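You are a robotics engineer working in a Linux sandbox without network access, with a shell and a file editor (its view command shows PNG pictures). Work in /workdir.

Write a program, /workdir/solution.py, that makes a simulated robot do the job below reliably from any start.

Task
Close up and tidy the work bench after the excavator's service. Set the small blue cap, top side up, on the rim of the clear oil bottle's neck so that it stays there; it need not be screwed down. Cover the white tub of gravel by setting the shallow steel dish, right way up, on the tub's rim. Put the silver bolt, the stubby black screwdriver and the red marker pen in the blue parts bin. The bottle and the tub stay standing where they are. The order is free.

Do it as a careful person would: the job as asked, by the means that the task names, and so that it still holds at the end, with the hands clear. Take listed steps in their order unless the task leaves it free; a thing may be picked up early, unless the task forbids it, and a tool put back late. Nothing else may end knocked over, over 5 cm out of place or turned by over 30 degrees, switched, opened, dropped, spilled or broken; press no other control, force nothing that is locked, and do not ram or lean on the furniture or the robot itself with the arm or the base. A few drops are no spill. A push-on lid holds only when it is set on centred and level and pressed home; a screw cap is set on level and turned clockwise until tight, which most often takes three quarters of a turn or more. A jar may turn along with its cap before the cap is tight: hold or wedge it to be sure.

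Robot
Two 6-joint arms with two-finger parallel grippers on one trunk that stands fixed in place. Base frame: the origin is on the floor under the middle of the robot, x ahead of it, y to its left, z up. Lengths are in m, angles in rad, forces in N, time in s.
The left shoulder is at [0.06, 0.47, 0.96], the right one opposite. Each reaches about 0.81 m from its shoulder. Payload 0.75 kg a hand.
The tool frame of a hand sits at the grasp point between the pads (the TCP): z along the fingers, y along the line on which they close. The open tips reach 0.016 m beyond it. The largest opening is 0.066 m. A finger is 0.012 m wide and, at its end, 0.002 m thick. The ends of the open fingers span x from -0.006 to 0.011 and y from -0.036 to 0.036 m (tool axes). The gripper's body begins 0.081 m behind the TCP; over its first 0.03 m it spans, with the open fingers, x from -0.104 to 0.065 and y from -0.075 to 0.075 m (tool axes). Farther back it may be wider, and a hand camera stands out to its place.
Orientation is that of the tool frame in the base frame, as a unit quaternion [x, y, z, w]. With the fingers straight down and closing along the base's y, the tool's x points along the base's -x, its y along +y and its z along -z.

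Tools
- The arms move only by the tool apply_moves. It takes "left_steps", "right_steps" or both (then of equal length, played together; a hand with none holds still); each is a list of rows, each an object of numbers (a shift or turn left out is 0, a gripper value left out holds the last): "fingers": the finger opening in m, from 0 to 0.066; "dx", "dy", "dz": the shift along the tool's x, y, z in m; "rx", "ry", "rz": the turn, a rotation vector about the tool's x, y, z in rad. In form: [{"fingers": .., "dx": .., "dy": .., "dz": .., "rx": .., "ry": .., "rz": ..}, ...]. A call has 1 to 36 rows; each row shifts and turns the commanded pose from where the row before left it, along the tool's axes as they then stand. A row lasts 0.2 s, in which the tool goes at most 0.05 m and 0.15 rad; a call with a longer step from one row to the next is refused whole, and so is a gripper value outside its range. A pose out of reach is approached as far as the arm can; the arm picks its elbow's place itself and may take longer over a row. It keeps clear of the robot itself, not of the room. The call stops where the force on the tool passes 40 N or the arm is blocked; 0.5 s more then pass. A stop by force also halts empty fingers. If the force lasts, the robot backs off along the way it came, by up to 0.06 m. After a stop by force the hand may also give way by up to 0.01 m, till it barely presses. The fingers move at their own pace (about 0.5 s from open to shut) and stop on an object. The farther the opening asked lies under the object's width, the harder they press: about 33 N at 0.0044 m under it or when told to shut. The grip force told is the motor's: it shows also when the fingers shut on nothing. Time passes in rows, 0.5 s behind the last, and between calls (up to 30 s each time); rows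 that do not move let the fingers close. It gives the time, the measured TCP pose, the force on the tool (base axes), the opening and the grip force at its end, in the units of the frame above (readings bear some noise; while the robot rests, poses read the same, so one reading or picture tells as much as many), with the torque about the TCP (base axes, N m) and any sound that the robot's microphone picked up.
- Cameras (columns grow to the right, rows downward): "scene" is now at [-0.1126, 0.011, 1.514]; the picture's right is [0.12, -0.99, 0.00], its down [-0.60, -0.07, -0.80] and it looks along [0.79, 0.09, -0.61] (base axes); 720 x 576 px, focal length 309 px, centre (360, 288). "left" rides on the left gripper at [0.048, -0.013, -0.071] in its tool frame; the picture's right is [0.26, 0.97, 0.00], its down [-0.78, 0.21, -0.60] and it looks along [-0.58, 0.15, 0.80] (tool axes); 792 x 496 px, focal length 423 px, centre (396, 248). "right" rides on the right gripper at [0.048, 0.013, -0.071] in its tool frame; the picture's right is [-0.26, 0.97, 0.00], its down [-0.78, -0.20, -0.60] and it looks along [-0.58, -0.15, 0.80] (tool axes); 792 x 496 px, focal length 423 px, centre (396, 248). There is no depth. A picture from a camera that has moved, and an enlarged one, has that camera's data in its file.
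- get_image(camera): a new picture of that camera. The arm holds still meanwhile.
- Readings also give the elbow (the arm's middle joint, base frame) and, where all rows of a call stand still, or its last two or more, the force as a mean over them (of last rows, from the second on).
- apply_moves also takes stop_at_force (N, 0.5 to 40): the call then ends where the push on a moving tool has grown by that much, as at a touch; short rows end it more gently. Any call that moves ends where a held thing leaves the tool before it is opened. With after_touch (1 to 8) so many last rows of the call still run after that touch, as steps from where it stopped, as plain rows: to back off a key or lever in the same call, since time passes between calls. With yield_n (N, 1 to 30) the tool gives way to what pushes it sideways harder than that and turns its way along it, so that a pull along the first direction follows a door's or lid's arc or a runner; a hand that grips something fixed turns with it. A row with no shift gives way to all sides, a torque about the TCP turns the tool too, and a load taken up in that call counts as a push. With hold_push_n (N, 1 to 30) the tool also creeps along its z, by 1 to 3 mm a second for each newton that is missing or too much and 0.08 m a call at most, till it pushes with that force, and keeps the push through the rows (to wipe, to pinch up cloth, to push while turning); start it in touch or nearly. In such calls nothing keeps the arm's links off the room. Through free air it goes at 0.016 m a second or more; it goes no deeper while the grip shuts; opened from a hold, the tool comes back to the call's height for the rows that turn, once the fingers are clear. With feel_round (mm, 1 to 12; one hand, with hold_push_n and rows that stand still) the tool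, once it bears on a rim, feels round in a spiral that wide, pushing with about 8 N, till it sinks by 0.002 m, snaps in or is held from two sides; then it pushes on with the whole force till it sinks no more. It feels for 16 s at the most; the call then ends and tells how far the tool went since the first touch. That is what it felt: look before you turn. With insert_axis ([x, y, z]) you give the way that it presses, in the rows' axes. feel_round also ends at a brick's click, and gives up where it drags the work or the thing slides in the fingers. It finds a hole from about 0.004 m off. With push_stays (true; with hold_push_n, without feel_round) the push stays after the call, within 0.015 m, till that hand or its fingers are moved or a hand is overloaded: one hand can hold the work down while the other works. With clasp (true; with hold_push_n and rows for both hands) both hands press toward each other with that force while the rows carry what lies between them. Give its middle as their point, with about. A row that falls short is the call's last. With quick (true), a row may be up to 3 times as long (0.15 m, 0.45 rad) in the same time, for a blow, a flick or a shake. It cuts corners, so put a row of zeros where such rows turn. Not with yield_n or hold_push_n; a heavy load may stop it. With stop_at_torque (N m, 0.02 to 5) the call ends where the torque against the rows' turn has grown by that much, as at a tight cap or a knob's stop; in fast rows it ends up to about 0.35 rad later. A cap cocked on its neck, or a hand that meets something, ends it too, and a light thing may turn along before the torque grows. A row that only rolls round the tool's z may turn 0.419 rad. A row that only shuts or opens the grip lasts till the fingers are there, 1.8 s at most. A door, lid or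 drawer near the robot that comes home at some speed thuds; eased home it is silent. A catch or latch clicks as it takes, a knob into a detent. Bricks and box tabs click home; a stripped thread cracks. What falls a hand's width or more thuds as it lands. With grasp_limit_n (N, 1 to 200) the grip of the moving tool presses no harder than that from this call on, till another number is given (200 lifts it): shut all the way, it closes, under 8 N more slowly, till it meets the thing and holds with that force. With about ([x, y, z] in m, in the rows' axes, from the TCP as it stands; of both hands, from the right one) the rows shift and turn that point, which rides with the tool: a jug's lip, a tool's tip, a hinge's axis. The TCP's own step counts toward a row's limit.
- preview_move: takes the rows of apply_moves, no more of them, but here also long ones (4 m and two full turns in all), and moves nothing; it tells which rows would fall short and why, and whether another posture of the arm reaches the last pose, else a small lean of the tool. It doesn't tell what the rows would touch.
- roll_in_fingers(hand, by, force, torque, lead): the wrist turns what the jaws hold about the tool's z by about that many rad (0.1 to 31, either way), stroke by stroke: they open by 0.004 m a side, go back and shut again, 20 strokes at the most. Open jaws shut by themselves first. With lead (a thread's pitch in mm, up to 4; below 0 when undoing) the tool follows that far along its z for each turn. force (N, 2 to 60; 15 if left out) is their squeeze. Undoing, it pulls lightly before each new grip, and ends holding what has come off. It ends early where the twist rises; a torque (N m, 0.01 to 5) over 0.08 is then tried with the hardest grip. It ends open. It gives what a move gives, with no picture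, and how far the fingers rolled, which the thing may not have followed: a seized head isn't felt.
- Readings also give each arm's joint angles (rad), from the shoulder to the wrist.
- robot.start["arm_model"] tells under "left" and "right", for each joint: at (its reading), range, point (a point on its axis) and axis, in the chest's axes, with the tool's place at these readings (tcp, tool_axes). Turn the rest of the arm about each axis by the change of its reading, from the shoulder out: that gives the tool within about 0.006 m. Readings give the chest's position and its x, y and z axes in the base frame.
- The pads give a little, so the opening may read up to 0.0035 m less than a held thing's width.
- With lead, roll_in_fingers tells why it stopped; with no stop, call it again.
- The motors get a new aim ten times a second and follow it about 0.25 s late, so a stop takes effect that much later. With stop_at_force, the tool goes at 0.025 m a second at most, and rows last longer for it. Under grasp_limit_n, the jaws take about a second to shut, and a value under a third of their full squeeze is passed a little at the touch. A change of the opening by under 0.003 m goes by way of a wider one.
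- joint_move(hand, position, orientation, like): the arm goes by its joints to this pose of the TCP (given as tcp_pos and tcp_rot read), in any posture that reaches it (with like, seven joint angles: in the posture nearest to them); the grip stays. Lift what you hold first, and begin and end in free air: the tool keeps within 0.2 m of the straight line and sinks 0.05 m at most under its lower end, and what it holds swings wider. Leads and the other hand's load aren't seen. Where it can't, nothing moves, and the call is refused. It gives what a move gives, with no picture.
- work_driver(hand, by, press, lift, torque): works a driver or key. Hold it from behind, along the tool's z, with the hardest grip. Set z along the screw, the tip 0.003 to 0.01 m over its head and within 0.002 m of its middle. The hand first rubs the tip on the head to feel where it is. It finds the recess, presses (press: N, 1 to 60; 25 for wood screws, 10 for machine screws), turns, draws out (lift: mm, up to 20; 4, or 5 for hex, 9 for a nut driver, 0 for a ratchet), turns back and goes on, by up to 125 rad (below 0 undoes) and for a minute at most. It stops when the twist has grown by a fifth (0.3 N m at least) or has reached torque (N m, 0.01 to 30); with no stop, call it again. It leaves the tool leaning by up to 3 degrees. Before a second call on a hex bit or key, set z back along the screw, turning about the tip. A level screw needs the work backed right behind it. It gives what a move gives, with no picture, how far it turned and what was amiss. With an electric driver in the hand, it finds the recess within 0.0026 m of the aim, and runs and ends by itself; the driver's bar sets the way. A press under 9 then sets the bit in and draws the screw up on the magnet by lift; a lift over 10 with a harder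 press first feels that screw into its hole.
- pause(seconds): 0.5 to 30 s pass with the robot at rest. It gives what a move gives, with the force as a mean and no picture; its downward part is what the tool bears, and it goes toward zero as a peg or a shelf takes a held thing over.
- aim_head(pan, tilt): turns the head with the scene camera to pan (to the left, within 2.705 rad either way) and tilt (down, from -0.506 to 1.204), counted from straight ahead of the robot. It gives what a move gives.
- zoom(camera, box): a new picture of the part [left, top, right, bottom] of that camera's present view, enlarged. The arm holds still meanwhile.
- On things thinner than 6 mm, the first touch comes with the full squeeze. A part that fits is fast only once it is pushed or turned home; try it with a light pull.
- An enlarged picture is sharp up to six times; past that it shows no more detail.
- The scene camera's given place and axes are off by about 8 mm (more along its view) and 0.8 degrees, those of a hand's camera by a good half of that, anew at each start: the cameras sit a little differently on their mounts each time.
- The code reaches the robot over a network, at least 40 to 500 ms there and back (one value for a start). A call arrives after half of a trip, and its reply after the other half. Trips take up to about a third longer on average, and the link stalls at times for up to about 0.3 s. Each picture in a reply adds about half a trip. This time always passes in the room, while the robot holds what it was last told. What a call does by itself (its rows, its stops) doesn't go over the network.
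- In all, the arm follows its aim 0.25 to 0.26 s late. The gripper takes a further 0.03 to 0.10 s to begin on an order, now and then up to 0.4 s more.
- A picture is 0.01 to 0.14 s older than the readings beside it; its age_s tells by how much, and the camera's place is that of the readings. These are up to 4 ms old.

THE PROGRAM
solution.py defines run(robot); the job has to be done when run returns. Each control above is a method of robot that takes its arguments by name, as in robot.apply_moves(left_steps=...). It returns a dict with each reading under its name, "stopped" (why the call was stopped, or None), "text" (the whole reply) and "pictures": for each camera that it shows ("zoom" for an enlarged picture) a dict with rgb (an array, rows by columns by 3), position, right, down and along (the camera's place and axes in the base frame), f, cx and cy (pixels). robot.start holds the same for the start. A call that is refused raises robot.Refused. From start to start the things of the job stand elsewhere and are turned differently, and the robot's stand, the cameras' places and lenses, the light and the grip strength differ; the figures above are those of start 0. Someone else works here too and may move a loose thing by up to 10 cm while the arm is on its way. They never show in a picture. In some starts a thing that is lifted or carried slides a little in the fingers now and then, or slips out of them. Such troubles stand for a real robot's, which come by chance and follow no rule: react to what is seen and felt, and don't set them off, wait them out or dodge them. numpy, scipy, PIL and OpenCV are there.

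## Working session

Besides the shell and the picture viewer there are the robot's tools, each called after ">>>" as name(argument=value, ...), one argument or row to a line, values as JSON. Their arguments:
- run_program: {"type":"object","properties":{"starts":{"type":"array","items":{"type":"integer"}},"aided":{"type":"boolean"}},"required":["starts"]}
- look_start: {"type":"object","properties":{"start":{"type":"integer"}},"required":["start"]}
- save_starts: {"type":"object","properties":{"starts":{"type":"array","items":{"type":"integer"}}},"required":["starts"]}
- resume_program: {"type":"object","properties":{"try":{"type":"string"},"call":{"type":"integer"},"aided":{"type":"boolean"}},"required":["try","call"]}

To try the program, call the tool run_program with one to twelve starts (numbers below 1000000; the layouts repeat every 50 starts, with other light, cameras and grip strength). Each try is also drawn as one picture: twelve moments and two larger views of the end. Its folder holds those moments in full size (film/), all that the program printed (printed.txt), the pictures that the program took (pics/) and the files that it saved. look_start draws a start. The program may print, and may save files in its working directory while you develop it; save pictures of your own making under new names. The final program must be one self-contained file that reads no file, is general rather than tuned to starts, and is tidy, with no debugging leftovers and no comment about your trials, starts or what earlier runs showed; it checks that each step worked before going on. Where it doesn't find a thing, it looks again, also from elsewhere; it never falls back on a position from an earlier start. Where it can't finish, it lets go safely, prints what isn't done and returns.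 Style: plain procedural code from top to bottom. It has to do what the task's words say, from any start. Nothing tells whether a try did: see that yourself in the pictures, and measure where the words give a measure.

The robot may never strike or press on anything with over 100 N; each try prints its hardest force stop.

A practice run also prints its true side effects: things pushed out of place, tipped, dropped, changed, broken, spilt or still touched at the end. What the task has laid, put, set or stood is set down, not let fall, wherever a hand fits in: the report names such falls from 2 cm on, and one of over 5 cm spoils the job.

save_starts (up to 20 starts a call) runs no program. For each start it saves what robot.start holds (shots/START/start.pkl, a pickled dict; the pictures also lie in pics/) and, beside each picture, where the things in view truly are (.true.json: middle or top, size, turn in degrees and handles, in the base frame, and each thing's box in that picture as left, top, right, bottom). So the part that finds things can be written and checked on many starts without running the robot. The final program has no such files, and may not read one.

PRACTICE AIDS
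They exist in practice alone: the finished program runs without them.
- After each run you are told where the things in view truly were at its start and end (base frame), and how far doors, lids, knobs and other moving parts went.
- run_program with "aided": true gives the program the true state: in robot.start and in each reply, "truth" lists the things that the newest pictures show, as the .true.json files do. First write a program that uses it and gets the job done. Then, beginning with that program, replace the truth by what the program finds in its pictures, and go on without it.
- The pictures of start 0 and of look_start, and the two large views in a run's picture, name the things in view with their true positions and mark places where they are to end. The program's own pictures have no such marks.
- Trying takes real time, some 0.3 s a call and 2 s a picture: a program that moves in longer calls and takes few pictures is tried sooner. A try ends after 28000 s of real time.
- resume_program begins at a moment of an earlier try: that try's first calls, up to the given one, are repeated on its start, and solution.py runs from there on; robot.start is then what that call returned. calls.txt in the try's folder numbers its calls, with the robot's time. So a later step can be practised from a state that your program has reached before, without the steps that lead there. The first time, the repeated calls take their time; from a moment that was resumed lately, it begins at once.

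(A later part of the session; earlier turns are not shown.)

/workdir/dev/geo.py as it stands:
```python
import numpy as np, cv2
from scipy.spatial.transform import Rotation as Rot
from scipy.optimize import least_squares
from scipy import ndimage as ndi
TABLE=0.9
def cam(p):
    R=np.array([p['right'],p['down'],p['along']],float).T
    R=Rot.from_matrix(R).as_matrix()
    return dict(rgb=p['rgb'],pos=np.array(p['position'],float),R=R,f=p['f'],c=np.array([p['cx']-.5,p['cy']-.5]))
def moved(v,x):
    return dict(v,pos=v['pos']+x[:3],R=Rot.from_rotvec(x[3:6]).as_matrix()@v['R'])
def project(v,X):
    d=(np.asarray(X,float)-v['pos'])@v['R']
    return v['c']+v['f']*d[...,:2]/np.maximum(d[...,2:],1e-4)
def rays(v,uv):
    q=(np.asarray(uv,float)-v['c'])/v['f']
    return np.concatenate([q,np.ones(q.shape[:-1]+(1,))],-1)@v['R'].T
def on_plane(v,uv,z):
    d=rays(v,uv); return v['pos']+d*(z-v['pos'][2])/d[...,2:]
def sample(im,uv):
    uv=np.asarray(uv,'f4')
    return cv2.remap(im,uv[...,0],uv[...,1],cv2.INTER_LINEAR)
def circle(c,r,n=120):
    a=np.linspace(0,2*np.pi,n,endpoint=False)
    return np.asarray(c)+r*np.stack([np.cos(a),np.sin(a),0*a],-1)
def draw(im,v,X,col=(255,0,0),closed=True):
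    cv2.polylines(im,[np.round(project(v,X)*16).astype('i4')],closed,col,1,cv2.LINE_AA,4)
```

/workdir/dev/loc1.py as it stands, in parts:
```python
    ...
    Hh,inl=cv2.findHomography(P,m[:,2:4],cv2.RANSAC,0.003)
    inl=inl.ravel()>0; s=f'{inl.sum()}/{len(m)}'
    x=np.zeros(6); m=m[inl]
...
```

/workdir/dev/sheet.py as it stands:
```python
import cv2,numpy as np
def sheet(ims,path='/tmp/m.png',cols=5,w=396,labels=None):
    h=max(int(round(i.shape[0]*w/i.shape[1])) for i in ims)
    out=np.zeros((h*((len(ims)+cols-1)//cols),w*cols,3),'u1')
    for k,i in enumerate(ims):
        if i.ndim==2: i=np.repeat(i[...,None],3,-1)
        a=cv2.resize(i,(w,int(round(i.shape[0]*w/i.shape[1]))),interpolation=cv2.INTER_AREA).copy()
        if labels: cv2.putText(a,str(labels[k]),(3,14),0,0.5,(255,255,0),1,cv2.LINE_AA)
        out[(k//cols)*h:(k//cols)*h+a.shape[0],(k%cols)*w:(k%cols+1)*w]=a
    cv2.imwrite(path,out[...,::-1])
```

View /tmp/m.png

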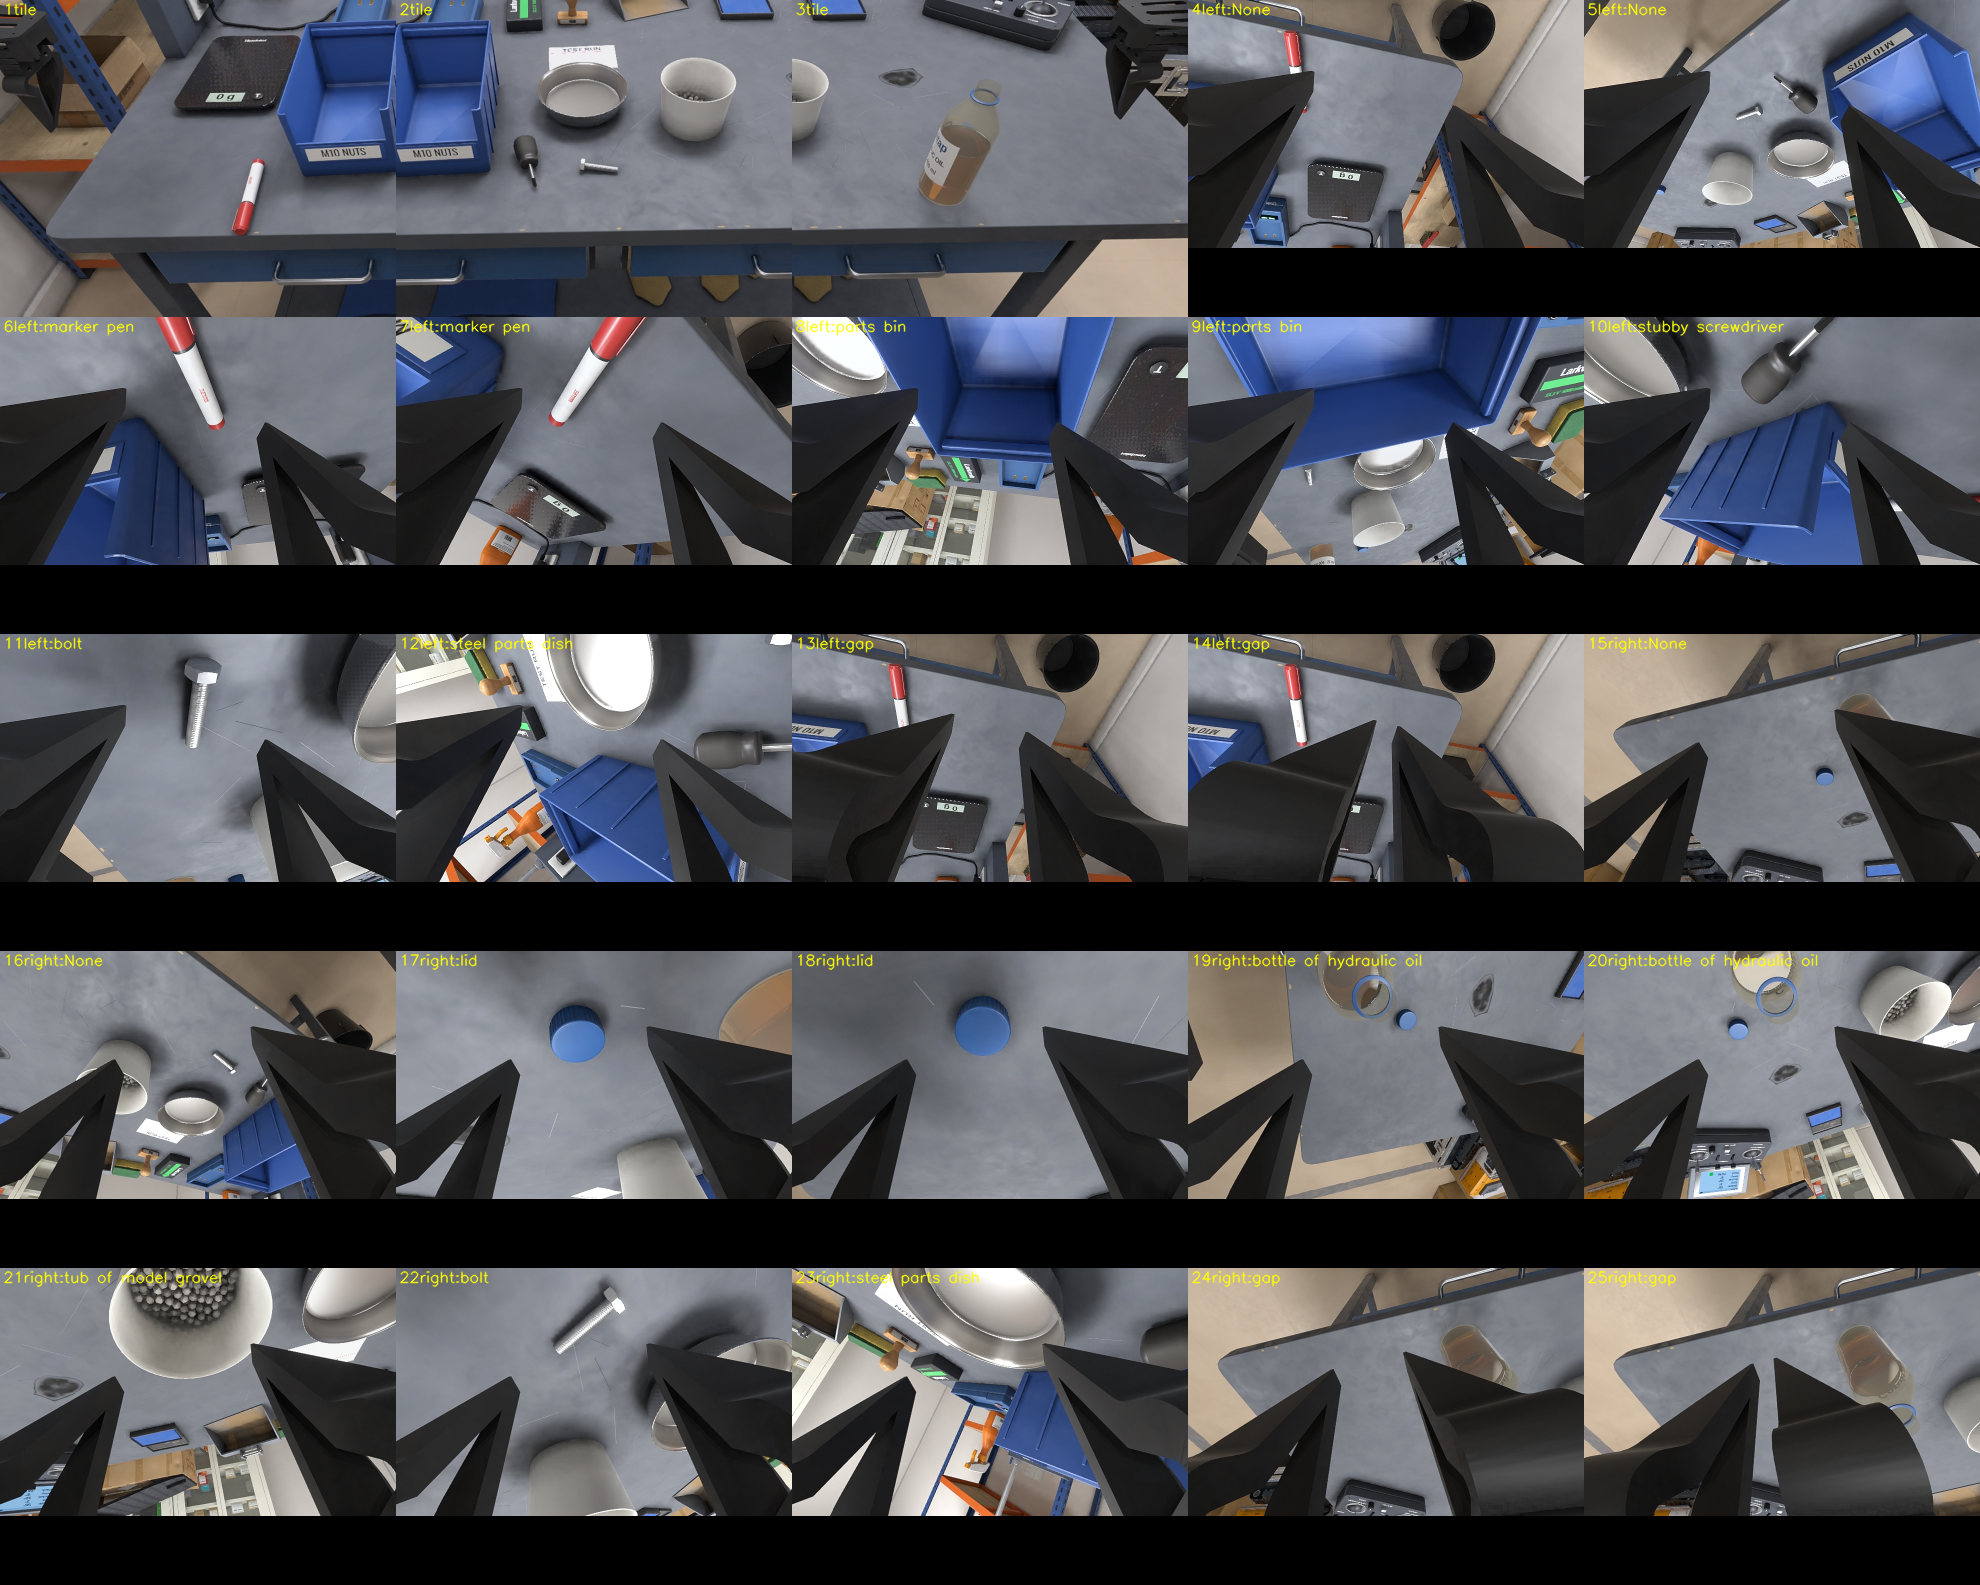

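>>> run_program(
  starts=[3,8,9,15,19,23],
  aided=true,
)

```text
start 3: the program ran to its end; ended at 165 s after 102 calls; force stops 0; side effects: none; picture: runs/008_start3/film.png
truly, at the start (base frame, m): lid middle [0.44, -0.4, 0.908], turned -90.0 degrees; bottle of hydraulic oil middle [0.532, -0.3, 0.994], turned 35.0 degrees; steel parts dish middle [0.52, 0.06, 0.921], turned -90.0 degrees; tub of model gravel middle [0.493, -0.106, 0.943], turned -25.0 degrees; marker pen middle [0.428, 0.427, 0.909], turned -103.0 degrees; parts bin middle [0.388, 0.248, 0.962], turned 94.0 degrees; stubby screwdriver middle [0.365, 0.046, 0.916], turned 59.0 degrees; bolt middle [0.304, -0.029, 0.909], turned 178.0 degrees; kitchen scale tare button middle [0.534, 0.455, 0.919], slid to -0.0 (shut 0.0, open 0.002); kitchen scale middle [0.62, 0.51, 0.909], turned -90.0 degrees; left bench drawer middle [0.418, 0.315, 0.789], slid to 0.0 (shut 0.0, open 0.34); right bench drawer middle [0.418, -0.27, 0.789], slid to 0.0 (shut 0.0, open 0.34)
truly, at the end (base frame, m): lid middle [0.44, -0.4, 0.908], turned -90.0 degrees; bottle of hydraulic oil middle [0.532, -0.3, 0.994], turned 35.0 degrees; steel parts dish middle [0.52, 0.06, 0.921], turned -90.0 degrees; tub of model gravel middle [0.493, -0.106, 0.943], turned -25.0 degrees; marker pen middle [0.428, 0.427, 0.909], turned -103.0 degrees; parts bin middle [0.388, 0.248, 0.962], turned 94.0 degrees; stubby screwdriver middle [0.365, 0.046, 0.916], turned 59.0 degrees; bolt middle [0.304, -0.029, 0.909], turned 178.0 degrees; kitchen scale tare button middle [0.534, 0.455, 0.919], slid to -0.0 (shut 0.0, open 0.002); kitchen scale middle [0.62, 0.51, 0.909], turned -90.0 degrees;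 left bench drawer middle [0.418, 0.315, 0.789], slid to 0.0 (shut 0.0, open 0.34); right bench drawer middle [0.418, -0.27, 0.789], slid to 0.0 (shut 0.0, open 0.34)
truly, parts that move: kitchen scale tare button slides from 0 (shut) to 2 (open) mm: -0 at the start, -0 to -0 on the way, -0 at the end; left bench drawer slides from 0 (shut) to 340 (open) mm: 0 at the start, 0 to 0 on the way, 0 at the end; right bench drawer slides from 0 (shut) to 340 (open) mm: 0 at the start, 0 to 0 on the way, 0 at the end; charger start key slides from 0 (shut) to 2 (open) mm: -0 at the start, -0 to -0 on the way, -0 at the end; oil flow dial turns from -120 (shut) to 120 (open) degrees: 0 at the start, 0 to 0 on the way, 0 at the end; transmitter power switch slides from -12 (shut) to 0 (open) mm: -0 at the start, -0 to -0 on the way, -0 at the end; right stick turns from 0 (shut) to 25 (open) degrees: 0 at the start, 0 to 0 on the way, 0 at the end; right stick sideways turns from 0 (shut) to 25 (open) degrees: -0 at the start, -0 to -0 on the way, -0 at the end

start 8: the program ran to its end; ended at 213 s after 98 calls; force stops 0; side effects: none; picture: runs/008_start8/film.png
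truly, at the start (base frame, m): lid middle [0.49, -0.25, 0.908], turned -90.0 degrees; bottle of hydraulic oil middle [0.461, -0.097, 0.994], turned 78.0 degrees; steel parts dish middle [0.592, 0.199, 0.921], turned -176.0 degrees; tub of model gravel middle [0.544, 0.036, 0.943], turned 82.0 degrees; marker pen middle [0.354, 0.449, 0.909], turned -77.0 degrees; parts bin middle [0.562, 0.404, 0.962], turned 72.0 degrees; stubby screwdriver middle [0.324, 0.227, 0.916], turned 98.0 degrees; bolt middle [0.434, 0.17, 0.909], turned -115.0 degrees
truly, at the end (base frame, m): lid middle [0.49, -0.25, 0.908], turned -90.0 degrees; bottle of hydraulic oil middle [0.461, -0.097, 0.994], turned 78.0 degrees; steel parts dish middle [0.592, 0.199, 0.921], turned -176.0 degrees; tub of model gravel middle [0.544, 0.036, 0.943], turned 82.0 degrees; marker pen middle [0.354, 0.449, 0.909], turned -77.0 degrees; parts bin middle [0.562, 0.404, 0.962], turned 72.0 degrees; stubby screwdriver middle [0.324, 0.227, 0.916], turned 98.0 degrees; bolt middle [0.434, 0.17, 0.909], turned -115.0 degrees; left bench drawer middle [0.468, 0.465, 0.789], slid to 0.0 (shut 0.0, open 0.34)
truly, parts that move: left bench drawer slides from 0 (shut) to 340 (open) mm: 0 at the start, 0 to 0 on the way, 0 at the end; kitchen scale tare button slides from 0 (shut) to 2 (open) mm: -0 at the start, -0 to -0 on the way, -0 at the end; charger start key slides from 0 (shut) to 2 (open) mm: -0 at the start, -0 to -0 on the way, -0 at the end; right bench drawer slides from 0 (shut) to 340 (open) mm: 0 at the start, 0 to 0 on the way, 0 at the end; oil flow dial turns from -120 (shut) to 120 (open) degrees: 0 at the start, 0 to 0 on the way, 0 at the end; transmitter power switch slides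 from -12 (shut) to 0 (open) mm: -0 at the start, -0 to -0 on the way, -0 at the end; right stick turns from 0 (shut) to 25 (open) degrees: 0 at the start, 0 to 0 on the way, 0 at the end; right stick sideways turns from 0 (shut) to 25 (open) degrees: -0 at the start, -0 to -0 on the way, -0 at the end
no pose right steel parts dish

start 9: the program ran to its end; ended at 198 s after 106 calls; force stops 0; side effects: none; picture: runs/008_start9/film.png
truly, at the start (base frame, m): lid middle [0.49, -0.55, 0.908], turned -90.0 degrees; bottle of hydraulic oil middle [0.529, -0.434, 0.994], turned -85.0 degrees; steel parts dish middle [0.57, -0.09, 0.921], turned -90.0 degrees; tub of model gravel middle [0.43, -0.298, 0.943], turned -105.0 degrees; marker pen middle [0.367, 0.395, 0.909], turned 82.0 degrees; parts bin middle [0.486, 0.146, 0.962], turned 91.0 degrees; stubby screwdriver middle [0.341, 0.008, 0.916], turned -17.0 degrees; bolt middle [0.366, -0.187, 0.909], turned 164.0 degrees
truly, at the end (base frame, m): lid middle [0.49, -0.55, 0.908], turned -90.0 degrees; bottle of hydraulic oil middle [0.529, -0.434, 0.994], turned -85.0 degrees; steel parts dish middle [0.57, -0.09, 0.921], turned -90.0 degrees; tub of model gravel middle [0.43, -0.298, 0.943], turned -105.0 degrees; marker pen middle [0.367, 0.395, 0.909], turned 82.0 degrees; parts bin middle [0.486, 0.146, 0.962], turned 91.0 degrees; stubby screwdriver middle [0.341, 0.008, 0.916], turned -17.0 degrees; bolt middle [0.366, -0.187, 0.909], turned 164.0 degrees; right bench drawer middle [0.468, -0.42, 0.789], slid to 0.0 (shut 0.0, open 0.34)
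truly, parts that move: right bench drawer slides from 0 (shut) to 340 (open) mm: 0 at the start, 0 to 0 on the way, 0 at the end; kitchen scale tare button slides from 0 (shut) to 2 (open) mm: -0 at the start, -0 to -0 on the way, -0 at the end; left bench drawer slides from 0 (shut) to 340 (open) mm: 0 at the start, 0 to 0 on the way, 0 at the end; charger start key slides from 0 (shut) to 2 (open) mm: -0 at the start, -0 to -0 on the way, -0 at the end; oil flow dial turns from -120 (shut) to 120 (open) degrees: 0 at the start, 0 to 0 on the way, 0 at the end; transmitter power switch slides from -12 (shut) to 0 (open) mm: -0 at the start, -0 to -0 on the way, -0 at the end; right stick sideways turns from 0 (shut) to 25 (open) degrees: -0 at the start, -0 to -0 on the way, -0 at the end; right stick turns from 0 (shut) to 25 (open) degrees: 0 at the start, 0 to 0 on the way, 0 at the end

start 15: the program ran to its end; ended at 167 s after 102 calls; force stops 0; side effects: none; picture: runs/008_start15/film.png
truly, at the start (base frame, m): lid middle [0.59, -0.45, 0.908], turned -90.0 degrees; bottle of hydraulic oil middle [0.456, -0.356, 0.994], turned -79.0 degrees; steel parts dish middle [0.675, -0.1, 0.921], turned -175.0 degrees; tub of model gravel middle [0.478, -0.145, 0.943], turned -25.0 degrees; marker pen middle [0.547, 0.461, 0.909], turned -117.0 degrees; parts bin middle [0.541, 0.222, 0.962], turned 179.0 degrees; stubby screwdriver middle [0.465, 0.052, 0.916], turned -1.0 degrees; bolt middle [0.475, -0.038, 0.909], turned 8.0 degrees
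truly, at the end (base frame, m): lid middle [0.59, -0.45, 0.908], turned -90.0 degrees; bottle of hydraulic oil middle [0.456, -0.356, 0.994], turned -79.0 degrees; steel parts dish middle [0.675, -0.1, 0.921], turned -175.0 degrees; tub of model gravel middle [0.478, -0.145, 0.943], turned -25.0 degrees; marker pen middle [0.547, 0.461, 0.909], turned -117.0 degrees; parts bin middle [0.541, 0.222, 0.962], turned 179.0 degrees; stubby screwdriver middle [0.465, 0.052, 0.916], turned -1.0 degrees; bolt middle [0.475, -0.038, 0.909], turned 8.0 degrees
truly, parts that move: left bench drawer slides from 0 (shut) to 340 (open) mm: 0 at the start, 0 to 0 on the way, 0 at the end; kitchen scale tare button slides from 0 (shut) to 2 (open) mm: -0 at the start, -0 to -0 on the way, -0 at the end; charger start key slides from 0 (shut) to 2 (open) mm: -0 at the start, -0 to -0 on the way, -0 at the end; right bench drawer slides from 0 (shut) to 340 (open) mm: 0 at the start, 0 to 0 on the way, 0 at the end; oil flow dial turns from -120 (shut) to 120 (open) degrees: 0 at the start, 0 to 0 on the way, 0 at the end; right stick sideways turns from 0 (shut) to 25 (open) degrees: -0 at the start, -0 to -0 on the way, -0 at the end; left stick sideways turns from 0 (shut) to 25 (open) degrees: -0 at the start, -0 to -0 on the way, -0 at the end
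no pose left steel parts dish

start 19: the program ran to its end; ended at 174 s after 102 calls; force stops 0; side effects: none; picture: runs/008_start19/film.png
truly, at the start (base frame, m): lid middle [0.54, -0.4, 0.908], turned -90.0 degrees; bottle of hydraulic oil middle [0.576, -0.252, 0.994], turned -12.0 degrees; steel parts dish middle [0.646, 0.05, 0.921], turned -92.0 degrees; tub of model gravel middle [0.45, 0.0, 0.943], turned 95.0 degrees; marker pen middle [0.526, 0.554, 0.909], turned 150.0 degrees; parts bin middle [0.534, 0.281, 0.962], turned -78.0 degrees; stubby screwdriver middle [0.394, 0.12, 0.916], turned 165.0 degrees; bolt middle [0.507, 0.15, 0.909], turned 163.0 degrees
truly, at the end (base frame, m): lid middle [0.54, -0.4, 0.908], turned -90.0 degrees; bottle of hydraulic oil middle [0.576, -0.252, 0.994], turned -12.0 degrees; steel parts dish middle [0.646, 0.05, 0.921], turned -92.0 degrees; tub of model gravel middle [0.45, 0.0, 0.943], turned 95.0 degrees; marker pen middle [0.526, 0.554, 0.909], turned 150.0 degrees; parts bin middle [0.601, 0.258, 0.962], turned -78.0 degrees; stubby screwdriver middle [0.394, 0.12, 0.916], turned 165.0 degrees; bolt middle [0.507, 0.15, 0.909], turned 163.0 degrees
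truly, parts that move: kitchen scale tare button slides from 0 (shut) to 2 (open) mm: -0 at the start, -0 to -0 on the way, -0 at the end; left bench drawer slides from 0 (shut) to 340 (open) mm: 0 at the start, 0 to 0 on the way, 0 at the end; charger start key slides from 0 (shut) to 2 (open) mm: -0 at the start, -0 to -0 on the way, -0 at the end; right bench drawer slides from 0 (shut) to 340 (open) mm: 0 at the start, 0 to 0 on the way, 0 at the end; oil flow dial turns from -120 (shut) to 120 (open) degrees: 0 at the start, 0 to 0 on the way, 0 at the end; transmitter power switch slides from -12 (shut) to 0 (open) mm: -0 at the start, -0 to -0 on the way, -0 at the end; right stick turns from 0 (shut) to 25 (open) degrees: 0 at the start, 0 to 0 on the way, 0 at the end; right stick sideways turns from 0 (shut) to 25 (open) degrees: -0 at the start, -0 to -0 on the way, -0 at the end

start 23: the program ran to its end; ended at 166 s after 100 calls; force stops 1, the hardest at 40 N; side effects: none; picture: runs/008_start23/film.png
truly, at the start (base frame, m): lid middle [0.54, -0.35, 0.908], turned -90.0 degrees; bottle of hydraulic oil middle [0.562, -0.236, 0.994], turned 161.0 degrees; steel parts dish middle [0.615, 0.114, 0.921], turned -22.0 degrees; tub of model gravel middle [0.549, -0.078, 0.943], turned 27.0 degrees; marker pen middle [0.499, 0.546, 0.909], turned 173.0 degrees; parts bin middle [0.584, 0.34, 0.962], turned 82.0 degrees; stubby screwdriver middle [0.422, 0.153, 0.916], turned 176.0 degrees; bolt middle [0.4, 0.072, 0.909], turned -79.0 degrees
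truly, at the end (base frame, m): lid middle [0.54, -0.35, 0.908], turned -90.0 degrees; bottle of hydraulic oil middle [0.561, -0.237, 0.994], turned 162.0 degrees; steel parts dish middle [0.615, 0.114, 0.921], turned -22.0 degrees; tub of model gravel middle [0.549, -0.078, 0.943], turned 27.0 degrees; marker pen middle [0.499, 0.546, 0.909], turned 173.0 degrees; parts bin middle [0.584, 0.34, 0.962], turned 82.0 degrees; stubby screwdriver middle [0.422, 0.153, 0.916], turned 176.0 degrees; bolt middle [0.4, 0.072, 0.909], turned -79.0 degrees; right bench drawer middle [0.518, -0.22, 0.789], slid to 0.0 (shut 0.0, open 0.34); kitchen scale tare button middle [0.634, 0.505, 0.919], slid to -0.0 (shut 0.0, open 0.002); left bench drawer middle [0.518, 0.365, 0.789], slid to 0.0 (shut 0.0, open 0.34)
truly, parts that move: left bench drawer slides from 0 (shut) to 340 (open) mm: 0 at the start, 0 to 0 on the way, 0 at the end; kitchen scale tare button slides from 0 (shut) to 2 (open) mm: -0 at the start, -0 to -0 on the way, -0 at the end; charger start key slides from 0 (shut) to 2 (open) mm: -0 at the start, -0 to -0 on the way, -0 at the end; right bench drawer slides from 0 (shut) to 340 (open) mm: 0 at the start, 0 to 0 on the way, 0 at the end; oil flow dial turns from -120 (shut) to 120 (open) degrees: 0 at the start, 0 to 0 on the way, 0 at the end; right stick sideways turns from 0 (shut) to 25 (open) degrees: -0 at the start, -0 to -0 on the way, -0 at the end; left stick sideways turns from 0 (shut) to 25 (open) degrees: -0 at the start, -0 to -0 on the way, -0 at the end; transmitter power switch slides from -12 (shut) to 0 (open) mm: -0 at the start, -0 to -0 on the way, -0 at the end
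STOP stopped in row 3 (right hand): the force on the tool passed its limit at 40 N (the readings are from after the stop); the commanded pose is now the measured one [-15.5, -16.4, -8.3] [ 0.82890316  0.50975756  0.33676037 -0.04317676  1.07577172 -0.54192858]
```

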